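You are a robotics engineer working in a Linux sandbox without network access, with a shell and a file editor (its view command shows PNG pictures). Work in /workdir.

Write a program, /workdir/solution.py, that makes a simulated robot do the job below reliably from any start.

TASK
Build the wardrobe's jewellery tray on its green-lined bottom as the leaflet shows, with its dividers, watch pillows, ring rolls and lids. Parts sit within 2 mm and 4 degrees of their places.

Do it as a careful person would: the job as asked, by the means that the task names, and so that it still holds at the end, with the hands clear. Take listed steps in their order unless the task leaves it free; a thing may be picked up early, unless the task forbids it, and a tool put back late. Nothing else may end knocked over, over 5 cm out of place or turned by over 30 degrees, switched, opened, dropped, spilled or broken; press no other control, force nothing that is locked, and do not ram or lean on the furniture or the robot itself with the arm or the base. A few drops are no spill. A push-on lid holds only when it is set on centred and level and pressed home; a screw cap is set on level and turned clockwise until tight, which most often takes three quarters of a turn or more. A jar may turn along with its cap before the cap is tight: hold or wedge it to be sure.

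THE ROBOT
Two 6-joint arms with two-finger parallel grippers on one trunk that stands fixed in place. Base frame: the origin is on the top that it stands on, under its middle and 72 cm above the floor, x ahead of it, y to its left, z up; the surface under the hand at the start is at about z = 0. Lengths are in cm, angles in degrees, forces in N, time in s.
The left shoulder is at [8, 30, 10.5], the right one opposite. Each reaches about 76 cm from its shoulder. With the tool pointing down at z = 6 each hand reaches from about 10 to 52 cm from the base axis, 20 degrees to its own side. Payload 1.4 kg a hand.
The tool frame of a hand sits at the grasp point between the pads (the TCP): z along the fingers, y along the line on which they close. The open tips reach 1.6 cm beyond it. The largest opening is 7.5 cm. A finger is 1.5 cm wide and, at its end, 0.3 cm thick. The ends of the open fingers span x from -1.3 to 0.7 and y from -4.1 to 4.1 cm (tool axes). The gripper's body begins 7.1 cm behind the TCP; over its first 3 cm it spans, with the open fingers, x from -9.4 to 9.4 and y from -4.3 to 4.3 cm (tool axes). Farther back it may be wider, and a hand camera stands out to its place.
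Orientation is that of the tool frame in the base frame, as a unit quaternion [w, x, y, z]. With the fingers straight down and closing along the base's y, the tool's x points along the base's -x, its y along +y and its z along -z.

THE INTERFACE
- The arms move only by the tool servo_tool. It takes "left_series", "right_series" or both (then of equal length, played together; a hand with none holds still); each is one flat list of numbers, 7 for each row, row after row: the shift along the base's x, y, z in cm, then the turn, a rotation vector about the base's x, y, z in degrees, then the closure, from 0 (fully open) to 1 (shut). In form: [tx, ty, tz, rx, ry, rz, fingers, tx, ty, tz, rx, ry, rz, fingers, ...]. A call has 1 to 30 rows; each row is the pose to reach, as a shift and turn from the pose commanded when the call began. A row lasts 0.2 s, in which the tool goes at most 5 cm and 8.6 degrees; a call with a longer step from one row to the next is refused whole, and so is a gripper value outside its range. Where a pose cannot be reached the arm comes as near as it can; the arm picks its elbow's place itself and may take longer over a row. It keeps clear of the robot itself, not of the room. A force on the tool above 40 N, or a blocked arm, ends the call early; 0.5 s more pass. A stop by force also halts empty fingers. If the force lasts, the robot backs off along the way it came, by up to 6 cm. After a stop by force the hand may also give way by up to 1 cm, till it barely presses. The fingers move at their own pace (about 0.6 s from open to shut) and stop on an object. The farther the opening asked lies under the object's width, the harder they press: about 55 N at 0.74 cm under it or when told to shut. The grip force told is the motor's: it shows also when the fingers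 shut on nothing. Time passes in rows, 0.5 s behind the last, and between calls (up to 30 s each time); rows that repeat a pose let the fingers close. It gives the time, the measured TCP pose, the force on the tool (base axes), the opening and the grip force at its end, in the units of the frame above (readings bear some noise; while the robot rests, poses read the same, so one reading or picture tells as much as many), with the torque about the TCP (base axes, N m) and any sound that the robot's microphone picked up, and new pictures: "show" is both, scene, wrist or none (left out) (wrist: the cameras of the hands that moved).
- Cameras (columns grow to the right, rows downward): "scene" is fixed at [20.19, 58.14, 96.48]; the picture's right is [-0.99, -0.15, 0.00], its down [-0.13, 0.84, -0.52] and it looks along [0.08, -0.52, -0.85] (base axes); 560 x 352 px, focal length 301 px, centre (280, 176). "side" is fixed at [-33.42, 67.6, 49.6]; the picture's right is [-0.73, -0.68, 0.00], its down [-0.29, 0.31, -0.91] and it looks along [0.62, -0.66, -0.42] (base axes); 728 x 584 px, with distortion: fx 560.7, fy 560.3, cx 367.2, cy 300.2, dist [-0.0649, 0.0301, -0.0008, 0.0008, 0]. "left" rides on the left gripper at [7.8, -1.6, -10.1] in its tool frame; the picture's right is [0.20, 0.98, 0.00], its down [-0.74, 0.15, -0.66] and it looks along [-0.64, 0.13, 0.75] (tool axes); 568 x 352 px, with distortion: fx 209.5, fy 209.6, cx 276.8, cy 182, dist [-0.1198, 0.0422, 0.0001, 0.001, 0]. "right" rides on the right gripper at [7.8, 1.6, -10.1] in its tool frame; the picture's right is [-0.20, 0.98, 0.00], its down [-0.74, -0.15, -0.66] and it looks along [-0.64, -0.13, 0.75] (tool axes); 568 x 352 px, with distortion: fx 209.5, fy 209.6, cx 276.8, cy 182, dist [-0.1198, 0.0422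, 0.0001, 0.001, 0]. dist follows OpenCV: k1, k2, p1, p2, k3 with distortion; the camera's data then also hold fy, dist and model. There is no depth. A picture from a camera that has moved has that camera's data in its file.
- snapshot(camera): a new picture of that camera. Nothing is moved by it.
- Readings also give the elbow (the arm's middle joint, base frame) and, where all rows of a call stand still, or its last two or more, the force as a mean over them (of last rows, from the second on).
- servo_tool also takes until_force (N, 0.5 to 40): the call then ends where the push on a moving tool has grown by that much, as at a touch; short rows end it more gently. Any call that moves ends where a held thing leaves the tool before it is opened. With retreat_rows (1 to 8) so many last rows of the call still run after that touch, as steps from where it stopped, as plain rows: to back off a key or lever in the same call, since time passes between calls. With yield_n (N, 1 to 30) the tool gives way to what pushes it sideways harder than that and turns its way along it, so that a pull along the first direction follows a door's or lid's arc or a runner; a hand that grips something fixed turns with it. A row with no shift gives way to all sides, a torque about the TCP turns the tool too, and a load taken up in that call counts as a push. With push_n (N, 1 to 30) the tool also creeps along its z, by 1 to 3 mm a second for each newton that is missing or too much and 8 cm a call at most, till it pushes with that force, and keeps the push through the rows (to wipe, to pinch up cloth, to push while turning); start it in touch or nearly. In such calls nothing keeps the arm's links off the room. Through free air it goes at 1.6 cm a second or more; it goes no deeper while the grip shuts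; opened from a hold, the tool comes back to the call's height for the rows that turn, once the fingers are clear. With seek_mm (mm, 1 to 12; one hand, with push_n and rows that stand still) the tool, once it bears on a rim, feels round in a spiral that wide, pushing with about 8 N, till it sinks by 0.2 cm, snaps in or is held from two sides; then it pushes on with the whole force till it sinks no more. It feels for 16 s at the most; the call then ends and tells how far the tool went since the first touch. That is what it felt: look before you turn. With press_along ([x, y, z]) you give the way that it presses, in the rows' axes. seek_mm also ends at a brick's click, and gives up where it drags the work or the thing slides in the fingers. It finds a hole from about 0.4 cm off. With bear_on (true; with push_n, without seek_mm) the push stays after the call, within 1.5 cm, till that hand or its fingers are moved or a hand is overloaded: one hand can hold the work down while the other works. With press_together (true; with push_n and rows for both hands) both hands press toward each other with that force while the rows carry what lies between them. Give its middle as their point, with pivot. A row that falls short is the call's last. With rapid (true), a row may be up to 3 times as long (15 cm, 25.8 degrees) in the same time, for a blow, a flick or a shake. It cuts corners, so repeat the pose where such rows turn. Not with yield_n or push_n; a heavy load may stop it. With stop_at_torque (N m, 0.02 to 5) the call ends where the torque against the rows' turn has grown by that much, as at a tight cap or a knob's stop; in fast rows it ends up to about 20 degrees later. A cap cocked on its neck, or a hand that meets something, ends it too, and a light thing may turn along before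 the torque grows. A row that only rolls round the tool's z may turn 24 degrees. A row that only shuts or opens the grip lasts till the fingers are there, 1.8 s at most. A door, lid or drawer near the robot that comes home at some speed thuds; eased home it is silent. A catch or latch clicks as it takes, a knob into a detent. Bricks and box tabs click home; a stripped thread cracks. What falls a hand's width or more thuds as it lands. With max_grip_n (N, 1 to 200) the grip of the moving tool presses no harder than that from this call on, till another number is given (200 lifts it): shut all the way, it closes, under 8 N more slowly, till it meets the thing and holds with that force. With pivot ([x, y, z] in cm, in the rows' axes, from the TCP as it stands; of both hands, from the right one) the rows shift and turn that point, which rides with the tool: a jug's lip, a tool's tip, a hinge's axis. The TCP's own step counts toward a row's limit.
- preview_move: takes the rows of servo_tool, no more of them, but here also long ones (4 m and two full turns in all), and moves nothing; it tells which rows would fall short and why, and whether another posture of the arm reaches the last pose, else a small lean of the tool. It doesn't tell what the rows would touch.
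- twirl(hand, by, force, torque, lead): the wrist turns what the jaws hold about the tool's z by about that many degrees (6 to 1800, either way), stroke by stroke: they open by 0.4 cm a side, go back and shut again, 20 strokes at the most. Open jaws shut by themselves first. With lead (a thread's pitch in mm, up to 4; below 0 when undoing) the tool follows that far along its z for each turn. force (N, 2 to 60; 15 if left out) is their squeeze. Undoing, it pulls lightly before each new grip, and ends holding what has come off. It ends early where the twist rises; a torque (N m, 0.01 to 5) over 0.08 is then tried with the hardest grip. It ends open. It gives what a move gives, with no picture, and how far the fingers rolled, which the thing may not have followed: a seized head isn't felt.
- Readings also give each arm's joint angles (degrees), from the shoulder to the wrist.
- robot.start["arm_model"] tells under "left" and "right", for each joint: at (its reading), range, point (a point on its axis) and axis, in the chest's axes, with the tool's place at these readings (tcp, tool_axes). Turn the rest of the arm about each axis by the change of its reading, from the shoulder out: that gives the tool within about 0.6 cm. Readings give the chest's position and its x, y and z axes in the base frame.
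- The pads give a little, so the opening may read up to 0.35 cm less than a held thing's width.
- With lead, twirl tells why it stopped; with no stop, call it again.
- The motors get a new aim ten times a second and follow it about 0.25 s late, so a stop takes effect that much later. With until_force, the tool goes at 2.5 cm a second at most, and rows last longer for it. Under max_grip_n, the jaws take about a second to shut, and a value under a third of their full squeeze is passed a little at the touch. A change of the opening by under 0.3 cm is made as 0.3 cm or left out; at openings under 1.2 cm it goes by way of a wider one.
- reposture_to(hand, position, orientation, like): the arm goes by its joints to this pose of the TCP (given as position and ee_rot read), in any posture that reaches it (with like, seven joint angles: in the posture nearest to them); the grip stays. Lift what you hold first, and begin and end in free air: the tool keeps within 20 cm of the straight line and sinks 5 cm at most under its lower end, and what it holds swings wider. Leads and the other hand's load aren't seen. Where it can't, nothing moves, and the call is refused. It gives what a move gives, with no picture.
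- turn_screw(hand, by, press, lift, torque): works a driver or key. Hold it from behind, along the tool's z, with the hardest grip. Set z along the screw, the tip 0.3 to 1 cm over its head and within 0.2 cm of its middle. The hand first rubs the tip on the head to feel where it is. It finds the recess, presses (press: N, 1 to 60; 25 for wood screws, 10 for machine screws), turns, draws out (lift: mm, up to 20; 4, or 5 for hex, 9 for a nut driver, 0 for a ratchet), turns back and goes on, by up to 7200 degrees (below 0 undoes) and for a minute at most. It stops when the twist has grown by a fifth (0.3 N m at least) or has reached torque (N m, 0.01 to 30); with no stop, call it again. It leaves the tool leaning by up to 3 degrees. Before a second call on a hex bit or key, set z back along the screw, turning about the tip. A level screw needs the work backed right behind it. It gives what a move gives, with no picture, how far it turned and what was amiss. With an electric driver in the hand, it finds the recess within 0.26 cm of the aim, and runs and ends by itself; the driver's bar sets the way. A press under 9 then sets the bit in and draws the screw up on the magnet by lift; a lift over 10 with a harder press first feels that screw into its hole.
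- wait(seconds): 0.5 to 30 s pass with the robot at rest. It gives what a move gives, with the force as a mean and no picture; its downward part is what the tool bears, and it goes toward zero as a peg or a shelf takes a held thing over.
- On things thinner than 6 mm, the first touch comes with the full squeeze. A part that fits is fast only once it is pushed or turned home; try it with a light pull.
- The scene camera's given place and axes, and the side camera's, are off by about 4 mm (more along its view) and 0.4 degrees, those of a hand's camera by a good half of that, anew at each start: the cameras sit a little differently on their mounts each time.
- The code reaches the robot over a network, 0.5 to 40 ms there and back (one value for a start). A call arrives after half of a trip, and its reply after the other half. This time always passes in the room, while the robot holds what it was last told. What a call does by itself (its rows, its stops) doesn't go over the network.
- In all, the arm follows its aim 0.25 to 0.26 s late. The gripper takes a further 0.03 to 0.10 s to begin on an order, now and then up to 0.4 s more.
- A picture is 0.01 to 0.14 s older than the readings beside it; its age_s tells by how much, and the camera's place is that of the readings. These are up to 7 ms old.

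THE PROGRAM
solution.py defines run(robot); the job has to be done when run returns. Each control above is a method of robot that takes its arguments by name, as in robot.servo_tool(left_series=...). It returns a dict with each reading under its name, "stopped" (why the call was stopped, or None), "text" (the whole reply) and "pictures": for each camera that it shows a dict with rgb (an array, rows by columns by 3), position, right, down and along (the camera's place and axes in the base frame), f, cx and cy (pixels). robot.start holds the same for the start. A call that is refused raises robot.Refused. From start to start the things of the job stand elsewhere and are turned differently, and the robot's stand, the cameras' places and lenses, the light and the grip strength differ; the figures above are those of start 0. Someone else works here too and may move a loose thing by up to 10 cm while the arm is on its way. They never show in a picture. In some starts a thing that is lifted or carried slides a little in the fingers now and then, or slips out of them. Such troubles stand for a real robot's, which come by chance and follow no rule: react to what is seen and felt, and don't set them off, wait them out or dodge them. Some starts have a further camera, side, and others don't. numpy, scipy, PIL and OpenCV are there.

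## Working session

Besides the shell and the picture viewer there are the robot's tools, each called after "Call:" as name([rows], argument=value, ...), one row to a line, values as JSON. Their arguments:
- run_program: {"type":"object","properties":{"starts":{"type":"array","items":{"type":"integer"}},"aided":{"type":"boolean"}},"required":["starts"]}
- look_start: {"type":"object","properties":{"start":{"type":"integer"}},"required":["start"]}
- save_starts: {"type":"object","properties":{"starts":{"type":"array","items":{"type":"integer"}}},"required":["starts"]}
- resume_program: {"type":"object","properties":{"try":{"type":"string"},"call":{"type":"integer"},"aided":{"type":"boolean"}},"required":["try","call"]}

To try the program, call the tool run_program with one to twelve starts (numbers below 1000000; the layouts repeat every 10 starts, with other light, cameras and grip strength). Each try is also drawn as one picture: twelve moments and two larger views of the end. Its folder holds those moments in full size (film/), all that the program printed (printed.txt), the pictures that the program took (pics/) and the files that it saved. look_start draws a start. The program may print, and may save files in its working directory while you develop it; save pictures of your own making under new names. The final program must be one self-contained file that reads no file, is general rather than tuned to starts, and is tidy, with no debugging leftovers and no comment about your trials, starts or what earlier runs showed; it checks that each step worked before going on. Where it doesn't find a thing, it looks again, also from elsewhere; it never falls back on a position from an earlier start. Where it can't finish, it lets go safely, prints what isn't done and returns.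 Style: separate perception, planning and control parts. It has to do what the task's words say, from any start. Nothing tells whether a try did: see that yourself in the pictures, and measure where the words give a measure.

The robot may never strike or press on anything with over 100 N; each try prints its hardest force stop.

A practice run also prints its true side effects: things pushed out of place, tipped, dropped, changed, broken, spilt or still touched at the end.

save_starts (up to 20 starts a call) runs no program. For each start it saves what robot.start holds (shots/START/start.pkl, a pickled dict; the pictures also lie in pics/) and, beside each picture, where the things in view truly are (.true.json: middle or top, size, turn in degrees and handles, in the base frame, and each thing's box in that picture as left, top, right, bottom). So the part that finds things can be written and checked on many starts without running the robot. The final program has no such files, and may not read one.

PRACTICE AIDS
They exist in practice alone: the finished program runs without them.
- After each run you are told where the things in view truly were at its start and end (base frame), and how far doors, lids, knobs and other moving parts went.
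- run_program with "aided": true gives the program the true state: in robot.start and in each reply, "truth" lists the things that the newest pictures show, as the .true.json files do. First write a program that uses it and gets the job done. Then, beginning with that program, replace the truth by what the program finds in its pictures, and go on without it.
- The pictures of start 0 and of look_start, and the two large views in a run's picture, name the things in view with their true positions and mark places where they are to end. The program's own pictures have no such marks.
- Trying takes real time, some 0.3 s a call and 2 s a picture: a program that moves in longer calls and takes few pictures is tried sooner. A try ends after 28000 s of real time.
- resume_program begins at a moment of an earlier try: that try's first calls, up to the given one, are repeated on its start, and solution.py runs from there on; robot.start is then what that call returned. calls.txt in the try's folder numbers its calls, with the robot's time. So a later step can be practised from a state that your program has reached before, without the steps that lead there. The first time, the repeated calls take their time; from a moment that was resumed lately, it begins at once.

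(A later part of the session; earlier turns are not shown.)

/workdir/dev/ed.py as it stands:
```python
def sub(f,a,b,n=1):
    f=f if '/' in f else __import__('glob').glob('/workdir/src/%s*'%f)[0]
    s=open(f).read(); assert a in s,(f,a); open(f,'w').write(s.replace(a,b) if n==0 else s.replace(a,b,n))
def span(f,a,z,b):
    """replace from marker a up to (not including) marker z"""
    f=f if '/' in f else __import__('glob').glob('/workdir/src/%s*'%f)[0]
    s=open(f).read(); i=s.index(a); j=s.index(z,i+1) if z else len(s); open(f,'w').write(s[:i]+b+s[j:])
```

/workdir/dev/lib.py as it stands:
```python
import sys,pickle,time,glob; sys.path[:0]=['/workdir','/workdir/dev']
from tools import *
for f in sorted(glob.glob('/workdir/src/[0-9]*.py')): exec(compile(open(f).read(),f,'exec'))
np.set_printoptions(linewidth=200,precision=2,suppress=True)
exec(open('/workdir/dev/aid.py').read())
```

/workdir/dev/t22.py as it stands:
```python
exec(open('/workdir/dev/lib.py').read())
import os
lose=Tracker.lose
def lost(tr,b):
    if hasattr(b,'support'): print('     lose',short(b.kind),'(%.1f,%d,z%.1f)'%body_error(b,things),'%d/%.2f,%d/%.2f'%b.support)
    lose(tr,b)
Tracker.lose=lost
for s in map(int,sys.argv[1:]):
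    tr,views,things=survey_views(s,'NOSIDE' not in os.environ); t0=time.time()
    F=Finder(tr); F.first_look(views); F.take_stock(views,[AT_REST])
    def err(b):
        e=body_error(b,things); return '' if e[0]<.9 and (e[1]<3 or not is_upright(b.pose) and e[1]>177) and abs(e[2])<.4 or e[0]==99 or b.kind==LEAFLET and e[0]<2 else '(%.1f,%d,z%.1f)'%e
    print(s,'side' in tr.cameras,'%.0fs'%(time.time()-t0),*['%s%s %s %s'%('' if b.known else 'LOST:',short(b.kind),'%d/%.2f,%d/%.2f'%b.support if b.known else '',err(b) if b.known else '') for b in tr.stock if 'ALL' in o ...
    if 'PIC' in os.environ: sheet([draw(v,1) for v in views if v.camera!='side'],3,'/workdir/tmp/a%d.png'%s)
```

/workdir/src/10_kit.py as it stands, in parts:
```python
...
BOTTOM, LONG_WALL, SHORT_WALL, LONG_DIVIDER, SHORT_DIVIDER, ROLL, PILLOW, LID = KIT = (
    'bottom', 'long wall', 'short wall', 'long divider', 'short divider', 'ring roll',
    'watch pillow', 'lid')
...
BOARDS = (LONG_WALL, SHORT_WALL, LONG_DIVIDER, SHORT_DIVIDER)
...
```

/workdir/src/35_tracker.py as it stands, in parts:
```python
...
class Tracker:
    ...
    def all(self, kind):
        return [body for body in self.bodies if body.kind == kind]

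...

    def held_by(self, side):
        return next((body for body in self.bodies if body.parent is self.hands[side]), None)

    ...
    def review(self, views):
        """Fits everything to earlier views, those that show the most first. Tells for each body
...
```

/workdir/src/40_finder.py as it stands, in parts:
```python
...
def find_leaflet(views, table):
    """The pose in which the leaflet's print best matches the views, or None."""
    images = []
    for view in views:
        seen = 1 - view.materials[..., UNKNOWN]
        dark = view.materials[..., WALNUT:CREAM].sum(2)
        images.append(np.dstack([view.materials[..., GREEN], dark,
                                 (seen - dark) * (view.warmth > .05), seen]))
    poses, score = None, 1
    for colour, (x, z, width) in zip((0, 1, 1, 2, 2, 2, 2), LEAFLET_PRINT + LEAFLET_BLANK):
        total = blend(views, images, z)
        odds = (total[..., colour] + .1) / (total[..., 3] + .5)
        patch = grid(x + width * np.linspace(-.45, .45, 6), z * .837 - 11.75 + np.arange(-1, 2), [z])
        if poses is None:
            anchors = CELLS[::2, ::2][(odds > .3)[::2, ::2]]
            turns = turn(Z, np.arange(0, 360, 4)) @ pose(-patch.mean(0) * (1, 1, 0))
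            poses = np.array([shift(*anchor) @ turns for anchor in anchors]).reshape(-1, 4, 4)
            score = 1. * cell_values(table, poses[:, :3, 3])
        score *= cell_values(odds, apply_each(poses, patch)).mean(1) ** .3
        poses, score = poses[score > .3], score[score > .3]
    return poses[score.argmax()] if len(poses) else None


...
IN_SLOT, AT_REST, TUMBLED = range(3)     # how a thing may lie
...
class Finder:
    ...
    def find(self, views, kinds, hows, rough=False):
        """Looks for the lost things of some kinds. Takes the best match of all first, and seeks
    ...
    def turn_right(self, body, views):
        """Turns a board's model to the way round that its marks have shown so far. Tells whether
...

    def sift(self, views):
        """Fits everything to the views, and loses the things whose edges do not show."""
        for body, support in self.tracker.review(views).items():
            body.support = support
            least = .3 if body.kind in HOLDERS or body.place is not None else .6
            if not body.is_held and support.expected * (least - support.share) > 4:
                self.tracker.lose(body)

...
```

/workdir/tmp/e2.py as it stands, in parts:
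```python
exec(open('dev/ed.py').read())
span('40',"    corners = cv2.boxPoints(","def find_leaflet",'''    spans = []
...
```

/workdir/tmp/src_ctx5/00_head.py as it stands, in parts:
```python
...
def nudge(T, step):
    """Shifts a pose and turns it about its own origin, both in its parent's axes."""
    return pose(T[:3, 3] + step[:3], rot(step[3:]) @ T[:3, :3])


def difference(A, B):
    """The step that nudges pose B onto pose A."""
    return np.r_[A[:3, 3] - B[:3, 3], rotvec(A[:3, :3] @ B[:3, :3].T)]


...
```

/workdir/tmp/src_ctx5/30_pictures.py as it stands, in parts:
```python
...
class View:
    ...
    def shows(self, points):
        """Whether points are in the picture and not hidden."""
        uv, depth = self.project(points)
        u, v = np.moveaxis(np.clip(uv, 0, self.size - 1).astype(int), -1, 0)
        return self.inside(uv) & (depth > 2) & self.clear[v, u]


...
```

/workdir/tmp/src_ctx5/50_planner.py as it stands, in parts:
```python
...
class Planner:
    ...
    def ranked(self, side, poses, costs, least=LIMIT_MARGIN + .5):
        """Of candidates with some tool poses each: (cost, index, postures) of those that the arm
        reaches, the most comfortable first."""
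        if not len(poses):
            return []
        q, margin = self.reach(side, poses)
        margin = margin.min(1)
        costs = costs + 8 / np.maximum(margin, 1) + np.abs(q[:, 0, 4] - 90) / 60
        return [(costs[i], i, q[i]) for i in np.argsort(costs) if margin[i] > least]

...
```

```bash
cd /workdir; cat > tmp/e3.py <<'E'
exec(open('dev/ed.py').read())
span('40','    def sift(self, views):',None,'''    def sift(self, views, least):
        """Fits everything to the views, and loses the things of whose edges less than a share
        shows. Tells whether there were any."""
        count = len(self.tracker.bodies)
        for body, seen in self.tracker.review(views).items():
            body.support = seen
            share = .3 if body.kind in HOLDERS or self.tracker.in_tray(body) else least
            if not body.is_held and max(seen.expected * (share - seen.share),
                                        seen.expected_along * (share - .15 - seen.share_along)) > 4:
                self.tracker.lose(body)
        return len(self.tracker.bodies) < count

    def take_stock(self, views, hows):
        """Looks for all things that are lost, and again for those that then fit badly."""
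        unsure = self.tracker.lost(*BOARDS)
        for least in (.6, .5, .4):
            if self.tracker.lost(*self.LANDMARKS):
                self.find(views, (BOTTOM, *HOLDERS), [AT_REST])
                self.find(views, (ROLL, PILLOW), hows)
                self.tracker.review(views)
            self.find(views, BOARDS, [IN_SLOT])
            self.find(views, (*BOARDS, LID), hows)
            if not self.sift(views, least):
                break
        for body in unsure:
            if body.known:
                self.turn_right(body, views)
''')
sub('35','''    def held_by(self, side):''','''    def in_tray(self, body):
        return self.tray in (body, body.parent)

    def held_by(self, side):''')
sub('40','''    return poses[score.argmax()] if len(poses) else None
''','''    if not len(poses):
        return None
    best = poses[score.argmax()]
    steps = np.array([difference(T, best) for T in poses[np.argsort(-score)[:25]]])
    return nudge(best, steps[(np.abs(steps) < (4, 4, 1, 1, 1, 13)).all(1)].mean(0))
''')
E
python tmp/e3.py; sed -i 's/F.take_stock(views,\[AT_REST\])/F.take_stock(views,[AT_REST]); F.glance(views)/; s/b.kind==LEAFLET and e\[0\]<2/0/' dev/t22.py
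export OMP_NUM_THREADS=1 OPENBLAS_NUM_THREADS=1; (nohup python dev/t22.py 40 41 42 43 44 45 46 47 48 49 51 54 55 > tmp/o1 2>&1 &  NOSIDE=1 nohup python dev/t22.py 50 51 52 53 54 55 56 57 58 59 44 45 47 > tmp/o2 2>&1 &) ; grep -n "" runs/013_start50/log.txt | sed -n 1,140p | cut -c1-170
```

```text
1:[23|14|47] FOUND lwa(23,35,3.1) lwa(27,35,3.1) swa(28,-24,3.2) swa(28,-28,3.2) ldi(36,36,2.7) ldi(32,36,2.7) sdi(28,-37,2.7) sdi(28,-33,2.7) rro(35,-52,1.6) rro(30,-53,
2:[23|14|47] CHECKPOINT 183s
3:[23|14|47] TAKE long wall left 22.68 34.54 3.13 fit tilt 0 at 6.40 0.00 4.00
4:[26|15|84]   view left lwa  148/0.88,14/0.75 moved 0.03 0.1 T(-0.5 -0.3 0.1 tilt 0) |
5:[27|15|88]     lead 15  dq -0.19 0.11 -0.18 0.18 0.06 0.22 q -8 -26 133 70 91 90 F 0 0 1 w 3.60
6:[28|16|88]   view left lwa  152/0.81,24/0.92 moved 0.01 0.0 T(-0.5 -0.3 0.1 tilt 0) |
7:[29|16|92]     lead 12  dq 0.08 0.14 -0.03 -0.06 -0.00 -0.06 q -8 -25 140 62 91 90 F 0 0 1 w 3.60
8:[30|17|92]   view left lwa  135/0.68,26/0.92 141/0.68,26/0.92 moved 0.01 0.0 T(-0.5 -0.3 0.1 tilt 0) | lho0.6
9:[31|17|94]   gripped 1.14
10:[32|17|97]     lead 10  dq -0.05 0.10 1.02 -0.61 -0.13 -0.02 q -8 -26 125 78 91 90 F 0 -2 -2 w 1.14
11:[33|18|97]   view left lwa H 72/0.87,18/0.87 moved 0.23 0.4 T(-0.5 -0.3 0.2 tilt 1) |
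12:[33|18|97] CHECKPOINT 216s
13:[35|19|101]   view left lwa H 55/0.81,16/0.88 moved 0.01 0.1 T(-0.5 -0.2 0.2 tilt 3) |
14:[36|19|105]     lead 12  dq -0.01 0.02 0.43 -0.05 -0.15 -0.17 q 65 1 115 61 94 87 F 0 0 -2 w 1.14
15:[37|20|105]   view left lwa H 50/0.78,14/0.76 moved 0.01 0.0 T(-0.5 -0.2 0.3 tilt 4) |
16:[38|20|108]     lead 9  dq 0.01 0.11 0.13 -0.05 -0.07 0.13 q 65 1 114 61 94 87 F -1 1 -1 w 1.14
17:[39|21|108]   view left lwa H 50/0.77,14/0.79 moved 0.01 0.0 T(-0.5 -0.3 0.2 tilt 4) |
18:[40|21|114]     lead 24 T dq 0.11 -0.14 -0.32 0.41 0.03 0.11 q 66 1 116 59 94 87 F 1 -1 0 w 1.14
19:[41|22|114]   view left lwa H 50/0.78,13/0.83 moved 0.01 0.0 T(-0.6 -0.2 0.2 tilt 4) |
20:[41|22|114]   start_near_end 0 0.58 -0.47 ok
21:[42|22|121]     lead 28 T dq 0.33 -0.37 0.06 0.11 0.53 0.50 q 63 2 117 58 91 85 F 0 1 0 w 1.14
22:[43|23|121]   view left lwa H 50/0.80,13/0.77 moved 0.00 0.0 T(-0.5 -0.2 0.2 tilt 1) |
23:[43|23|121]   start_far_end 0 0.62 0.48 ok
24:[44|23|125]     lead 14 T dq 0.20 -0.46 -0.69 1.02 0.12 0.26 q 63 2 118 56 91 85 F 0 -1 2 w 1.14
25:[45|24|125]   view left lwa H 58/0.82,12/0.82 moved 0.01 0.0 T(-0.6 -0.3 0.3 tilt 1) |
26:[45|24|125]   push_home 0 1.18 1.22 ok
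27:[46|24|127]     lead 4 T dq 0.00 -0.11 -0.10 0.21 0.00 0.04 q 63 2 118 57 90 84 F 1 -1 1 w 1.14
28:[48|24|131]     lead 7  dq 0.14 0.23 0.07 -0.43 0.08 0.06 q 63 1 110 65 91 84 F 0 0 0 w 2.15
29:[49|25|131]   view left lwa  98/0.88,14/0.89 moved 0.05 0.1 T(-0.5 -0.2 0.2 tilt 0) |
30:[49|25|131] PLACED long wall -0.01 -0.01 -0.08 0.04 0.12 0.08
31:[49|25|131] CHECKPOINT 259s
32:[49|25|131] TAKE long wall left 27.14 35.15 3.13 fit tilt 0 at -6.40 0.00 4.00
33:[51|26|136]   view left lwa  125/0.78,17/0.79 moved 0.08 0.1 T(-0.5 -0.2 0.1 tilt 0) |
34:[52|26|140]     lead 15  dq 0.49 -0.31 -0.05 0.17 0.08 0.37 q -7 -16 127 66 91 91 F 1 -1 -1 w 3.64
35:[53|27|140]   view left lwa  145/0.68,23/0.91 145/0.67,23/0.91 moved 0.03 0.0 T(-0.5 -0.2 0.1 tilt 0) |
36:[54|27|144]     lead 12  dq 0.36 -0.16 -0.24 0.28 -0.00 0.12 q -8 -14 133 58 91 90 F -1 0 1 w 3.64
37:[55|28|144]   view left lwa  141/0.65,24/0.87 137/0.67,23/0.87 moved 0.01 0.1 T(-0.5 -0.2 0.1 tilt 0) |
38:[56|28|147]     lead 9  dq 0.16 -0.06 0.23 -0.24 0.15 0.11 q -8 -14 133 58 91 90 F -1 0 -1 w 3.64
39:[57|29|147]   view left lwa  138/0.70,24/0.90 moved 0.01 0.0 T(-0.5 -0.2 0.1 tilt 0) |
40:[58|29|149]   gripped 1.14
41:[59|29|152]     lead 10  dq 0.10 0.41 0.53 -0.39 0.02 0.16 q -8 -16 119 74 91 90 F -1 0 -3 w 1.14
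42:[60|30|152]   view left lwa H 75/0.87,21/0.88 moved 0.09 0.1 T(-0.5 -0.2 0.1 tilt 1) |
43:[60|30|152] CHECKPOINT 277s
44:[62|31|157]   view left lwa H 51/0.87,14/0.77 moved 0.03 0.2 T(-0.5 -0.3 0.2 tilt 3) | sho0.5
45:[63|31|160]     lead 12  dq -0.11 0.12 0.85 -0.50 -0.09 0.17 q 67 42 59 76 94 89 F 2 -2 -1 w 1.14
46:[64|32|160]   view left lwa H 48/0.82,13/0.66 moved 0.02 0.0 T(-0.5 -0.2 0.1 tilt 4) | lho0.6
47:[65|32|164]     lead 9  dq -0.03 0.10 0.21 0.09 0.06 -0.07 q 67 42 58 76 94 88 F -1 2 -2 w 1.14
48:[66|33|164]   view left lwa H 47/0.81,12/0.59 moved 0.00 0.0 T(-0.5 -0.3 0.1 tilt 4) | sho0.6
49:[67|33|170]     lead 24 T dq -0.02 -0.22 -0.52 0.50 -0.07 0.14 q 67 42 61 74 94 89 F 0 -1 0 w 1.14
50:[68|34|170]   view left lwa H 43/0.80,10/0.57 moved 0.01 0.0 T(-0.4 -0.3 0.1 tilt 4) |
51:[68|34|170]   start_near_end 0 0.34 -0.65 ok
52:[69|34|177]     lead 28 T dq 0.29 -0.40 -0.09 0.14 0.97 0.39 q 66 42 62 73 91 87 F 1 -6 2 w 1.14
53:[70|35|177]   view left lwa H 46/0.80,12/0.59 moved 0.01 0.0 T(-0.4 -0.3 0.1 tilt 1) |
54:[70|35|177]   start_far_end 0 0.49 0.24 AGAIN
55:[71|35|184]     lead 28 T dq 0.07 -0.32 0.10 -0.07 0.33 0.30 q 65 42 62 73 91 87 F 1 -3 2 w 1.14
56:[72|36|184]   view left lwa H 45/0.79,11/0.58 moved 0.00 0.0 T(-0.4 -0.3 0.1 tilt 0) |
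57:[72|36|184]   start_far_end 1 0.57 0.53 ok
58:[73|36|188]     lead 14 T dq -0.16 -0.43 -0.77 0.87 -0.25 -0.14 q 65 42 63 71 90 87 F 2 -3 5 w 1.14
59:[74|37|188]   view left lwa H 50/0.73,17/0.47 moved 0.01 0.1 T(-0.4 -0.3 0.1 tilt 0) | lho0.5
60:[74|37|188]   push_home 0 0.98 1.03 ok
61:[75|37|190]     lead 4 T dq -0.03 -0.03 0.00 -0.00 -0.10 0.09 q 65 42 63 72 90 87 F -1 2 -2 w 1.14
62:[77|37|194]     lead 7  dq -0.07 -0.76 -0.43 -0.06 0.07 0.17 q 65 42 52 81 91 87 F 0 -1 0 w 2.15
63:[78|38|194]   view left lwa  103/0.84,17/0.69 moved 0.11 0.3 T(-0.5 -0.2 -0.0 tilt 0) | sho0.6
64:[78|38|194] PLACED long wall -0.04 -0.05 0.10 -0.35 0.07 -0.13
65:[78|38|194] CHECKPOINT 337s
66:[78|38|194] TAKE short wall right 28.14 -23.98 3.13 fit tilt 0 at 1.60 0.00 4.00
67:[81|39|204]   view right swa  78/0.78,7/0.89 moved 0.04 0.1 T(-0.5 -0.2 0.1 tilt 0) |
68:[82|39|209]     lead 15  dq 0.34 -0.03 -0.19 0.19 0.15 0.16 q -13 -5 119 64 91 -13 F 0 0 1 w 3.42
69:[83|40|209]   view right swa  120/0.75,11/0.86 moved 0.03 0.1 T(-0.5 -0.2 0.1 tilt 0) |
70:[84|40|212]     lead 12  dq -0.01 -0.18 0.08 0.12 -0.21 -0.38 q -13 -4 125 57 90 -14 F 0 0 1 w 3.42
71:[85|41|212]   view right swa  136/0.75,15/0.76 moved 0.01 0.1 T(-0.5 -0.2 0.1 tilt 0) |
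72:[86|41|215]   gripped 0.93
73:[87|41|217]     lead 10  dq -0.25 0.60 0.66 -0.58 0.08 -0.05 q -14 -6 111 73 90 -13 F 0 1 -2 w 0.93
74:[88|42|217]   view right swa H 64/0.84,5/0.87 moved 0.16 0.2 T(-0.6 -0.2 0.2 tilt 1) |
75:[88|42|217] CHECKPOINT 356s
76:[90|43|223]   view right swa H 48/0.82,12/0.81 moved 0.17 0.6 T(-0.6 -0.3 0.3 tilt 4) | ldi0.4
77:[91|43|227]     lead 12  dq 0.04 0.37 -0.02 -0.09 0.02 0.18 q -77 -4 110 68 93 33 F -1 -1 -2 w 0.93
78:[92|44|227]   view right swa H 46/0.85,6/0.57 moved 0.07 0.1 T(-0.6 -0.3 0.4 tilt 3) |
79:[93|44|230]     lead 9  dq -0.01 0.23 0.08 -0.11 0.01 0.14 q -77 -4 110 69 93 33 F 0 0 -2 w 0.93
80:[94|45|230]   view right swa H 46/0.80,6/0.52 moved 0.03 0.0 T(-0.5 -0.3 0.4 tilt 3) |
81:[95|45|236]     lead 24 T dq -0.15 -0.13 -0.35 0.31 -0.18 0.18 q -77 -4 112 66 93 33 F 1 1 0 w 0.93
82:[96|46|236]   view right swa H 45/0.82,5/0.44 moved 0.02 0.0 T(-0.6 -0.3 0.4 tilt 4) |
83:[96|46|236]   start_near_end 0 0.59 -0.45 ok
84:[97|46|243]     lead 28 T dq 0.13 -0.58 0.30 -0.28 0.18 0.42 q -78 -2 111 67 91 32 F 1 -1 0 w 0.93
85:[98|47|243]   view right swa H 45/0.81,5/0.49 moved 0.02 0.0 T(-0.6 -0.3 0.5 tilt 1) |
86:[98|47|243]   start_far_end 0 0.75 0.64 ok
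87:[99|47|250]     lead 28 T dq -0.14 -0.43 -0.38 0.54 -0.34 -0.08 q -78 0 119 57 91 31 F 1 0 2 w 0.93
88:[100|48|250]   view right swa H 35/0.89,1/0.15 moved 0.03 0.0 T(-0.6 -0.3 0.4 tilt 1) |
89:[100|48|250]   push_home 0 4.84 4.84 ok
90:[101|48|252]     lead 4 T dq -0.03 0.21 -0.10 0.16 -0.14 -0.02 q -78 1 119 58 90 31 F 0 4 0 w 0.93
91:[103|48|255]     lead 7  dq 0.07 0.16 0.72 -0.58 0.13 0.07 q -78 -1 112 66 91 32 F 1 2 0 w 1.93
92:[104|49|255]   view right swa  81/0.89,10/0.63 moved 0.24 0.6 T(-0.5 -0.4 0.4 tilt 0) |
93:[104|49|255] TROUBLE the short wall does not sit in its place
94:[104|49|255] CHECKPOINT 412s
95:[104|49|255] RECOVER
96:[107|49|260]     lead 6  dq 0.10 -0.15 0.43 -0.35 0.11 0.09 q -78 -2 103 75 91 32 F 0 -2 -3 w 1.93
97:[119|54|289]   agreement lwa1.00/200 lwa0.98/227 swa0.99/105 swa1.00/127 ldi1.00/63 ldi1.00/66 sdi1.00/93 sdi0.99/81 rro0.99/42 rro0.99/41 wpi1.00/67 wpi1.00/110 lli0.
98:[119|54|289] FOUND swa(14,-6,3.4) swa(28,-28,3.1) ldi(36,36,2.7) ldi(32,36,2.7) sdi(28,-38,2.7) sdi(28,-33,2.7) rro(35,-52,1.6) rro(30,-53,1.6) wpi(54,8,1.9) wpi(56,32
99:[119|54|289] CHECKPOINT 439s
100:[119|54|289] TAKE short wall right 13.75 -5.60 3.43 fit tilt 0 at 1.60 0.00 4.00
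101:[122|55|304]   view right swa  104/0.91,6/0.79 moved 0.03 0.1 T(-0.6 -0.3 0.1 tilt 0) |
102:[123|55|308]     lead 15  dq 0.04 -0.24 -0.26 0.29 0.09 0.17 q -78 0 113 65 91 31 F 0 2 0 w 3.44
103:[124|56|308]   view right swa  113/0.81,7/0.77 moved 0.02 0.1 T(-0.6 -0.3 0.1 tilt 0) |
104:[125|56|312]     lead 12  dq -0.18 -0.22 0.17 -0.17 -0.00 0.06 q -79 1 118 58 91 31 F 0 0 -2 w 3.44
105:[126|57|312]   view right swa  113/0.68,8/0.80 113/0.69,9/0.67 moved 0.02 0.1 T(-0.6 -0.3 0.1 tilt 0) |
106:[127|57|314]   gripped 0.93
107:[128|57|317]     lead 10  dq -0.03 0.54 1.02 -0.77 0.02 0.07 q -78 0 106 73 91 32 F 0 0 -2 w 0.93
108:[129|58|317]   view right swa H 43/0.77,3/0.30 moved 0.24 0.6 T(-0.5 -0.5 0.3 tilt 1) | ldi0.5
109:[129|58|317] CHECKPOINT 467s
110:[131|59|318]   view right swa H 44/0.73,4/0.24 moved 0.08 0.4 T(-0.5 -0.5 0.3 tilt 2) |
111:[132|59|322]     lead 12  dq -0.20 0.26 0.08 -0.13 -0.07 -0.15 q -77 -3 110 69 93 33 F 0 -1 -1 w 0.93
112:[133|60|322]   view right swa H 44/0.76,4/0.32 moved 0.02 0.1 T(-0.5 -0.5 0.4 tilt 3) |
113:[134|60|325]     lead 9  dq 0.15 0.11 0.15 0.03 0.11 0.13 q -76 -4 110 69 93 33 F -1 -1 -2 w 0.93
114:[135|61|325]   view right swa H 44/0.76,4/0.27 moved 0.01 0.1 T(-0.5 -0.5 0.4 tilt 3) |
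115:[136|61|331]     lead 24 T dq 0.12 -0.13 -0.37 0.14 -0.11 -0.18 q -76 -4 112 66 93 33 F 0 0 0 w 0.93
116:[137|62|331]   view right swa H 45/0.81,5/0.43 moved 0.03 0.1 T(-0.5 -0.6 0.4 tilt 3) |
117:[137|62|331]   start_near_end 0 0.58 -0.44 ok
118:[138|62|338]     lead 28 T dq 0.14 -0.25 0.12 -0.15 0.32 0.36 q -78 -1 111 67 91 32 F -1 -2 -3 w 0.93
119:[139|63|338]   view right swa H 45/0.79,5/0.41 moved 0.01 0.1 T(-0.5 -0.7 0.5 tilt 0) |
120:[139|63|338]   start_far_end 0 0.86 0.86 ok
121:[140|63|345]     lead 28 T dq -0.06 -0.30 -0.56 0.34 0.06 -0.01 q -78 1 119 57 91 31 F -1 2 3 w 0.93
122:[141|64|345]   view right swa H 37/0.93,3/0.63 moved 0.03 0.1 T(-0.5 -0.6 0.4 tilt 1) |
123:[141|64|345]   push_home 0 4.93 4.76 ok
124:[142|64|347]     lead 4 T dq -0.23 -0.07 -0.01 0.08 -0.21 -0.06 q -78 1 119 57 91 31 F 1 2 0 w 0.93
125:[144|64|351]     lead 7  dq -0.05 -0.07 0.15 -0.06 0.07 0.11 q -78 -1 111 67 91 32 F 0 0 -1 w 1.93
126:[145|65|351]   view right swa  82/0.90,9/0.52 moved 0.03 0.6 T(-0.5 -0.5 0.4 tilt 0) |
127:[145|65|351] TROUBLE the short wall does not sit in its place
128:[145|65|351] CHECKPOINT 529s
129:[145|65|351] RECOVER
130:[148|65|356]     lead 7  dq 0.03 0.21 0.13 -0.29 -0.03 0.04 q -78 -1 103 75 91 32 F 0 0 0 w 1.93
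131:[159|70|382]   agreement lwa1.00/177 lwa0.99/246 swa0.99/143 swa0.99/150 ldi1.00/82 ldi1.00/76 sdi1.00/118 sdi0.99/103 rro0.99/42 rro0.98/43 wpi0.99/72 wpi1.00/98 lli
132:[159|70|382] FOUND swa(14,-6,3.4) swa(28,-28,3.1) ldi(36,36,2.7) ldi(32,36,2.7) sdi(28,-38,2.7) sdi(28,-33,2.7) rro(35,-52,1.6) rro(30,-53,1.6) wpi(54,8,1.9) wpi(56,3
133:[159|70|382] CHECKPOINT 558s
134:[159|70|382] TAKE short wall left 13.73 -5.68 3.43 fit tilt 0 at -1.60 0.00 4.00
135:[162|71|395]   view left swa  68/0.92,6/0.80 moved 0.03 0.1 T(-0.5 -0.3 0.1 tilt 0) |
136:[163|71|399]     lead 15  dq -0.41 0.06 -0.83 0.69 -0.76 -0.24 q 80 28 78 71 89 11 F -1 2 0 w 3.44
137:[164|72|399]   view left swa  113/0.86,11/0.90 moved 0.03 0.1 T(-0.5 -0.3 0.1 tilt 0) |
138:[165|72|403]     lead 12  dq -0.24 -0.55 -0.20 0.34 -0.24 -0.10 q 80 28 84 64 90 11 F 0 2 -1 w 3.44
139:[166|73|403]   view left swa  110/0.66,9/0.77 108/0.67,10/0.69 moved 0.01 0.0 T(-0.5 -0.3 0.1 tilt 0) |
140:[167|73|406]   gripped 0.92
```

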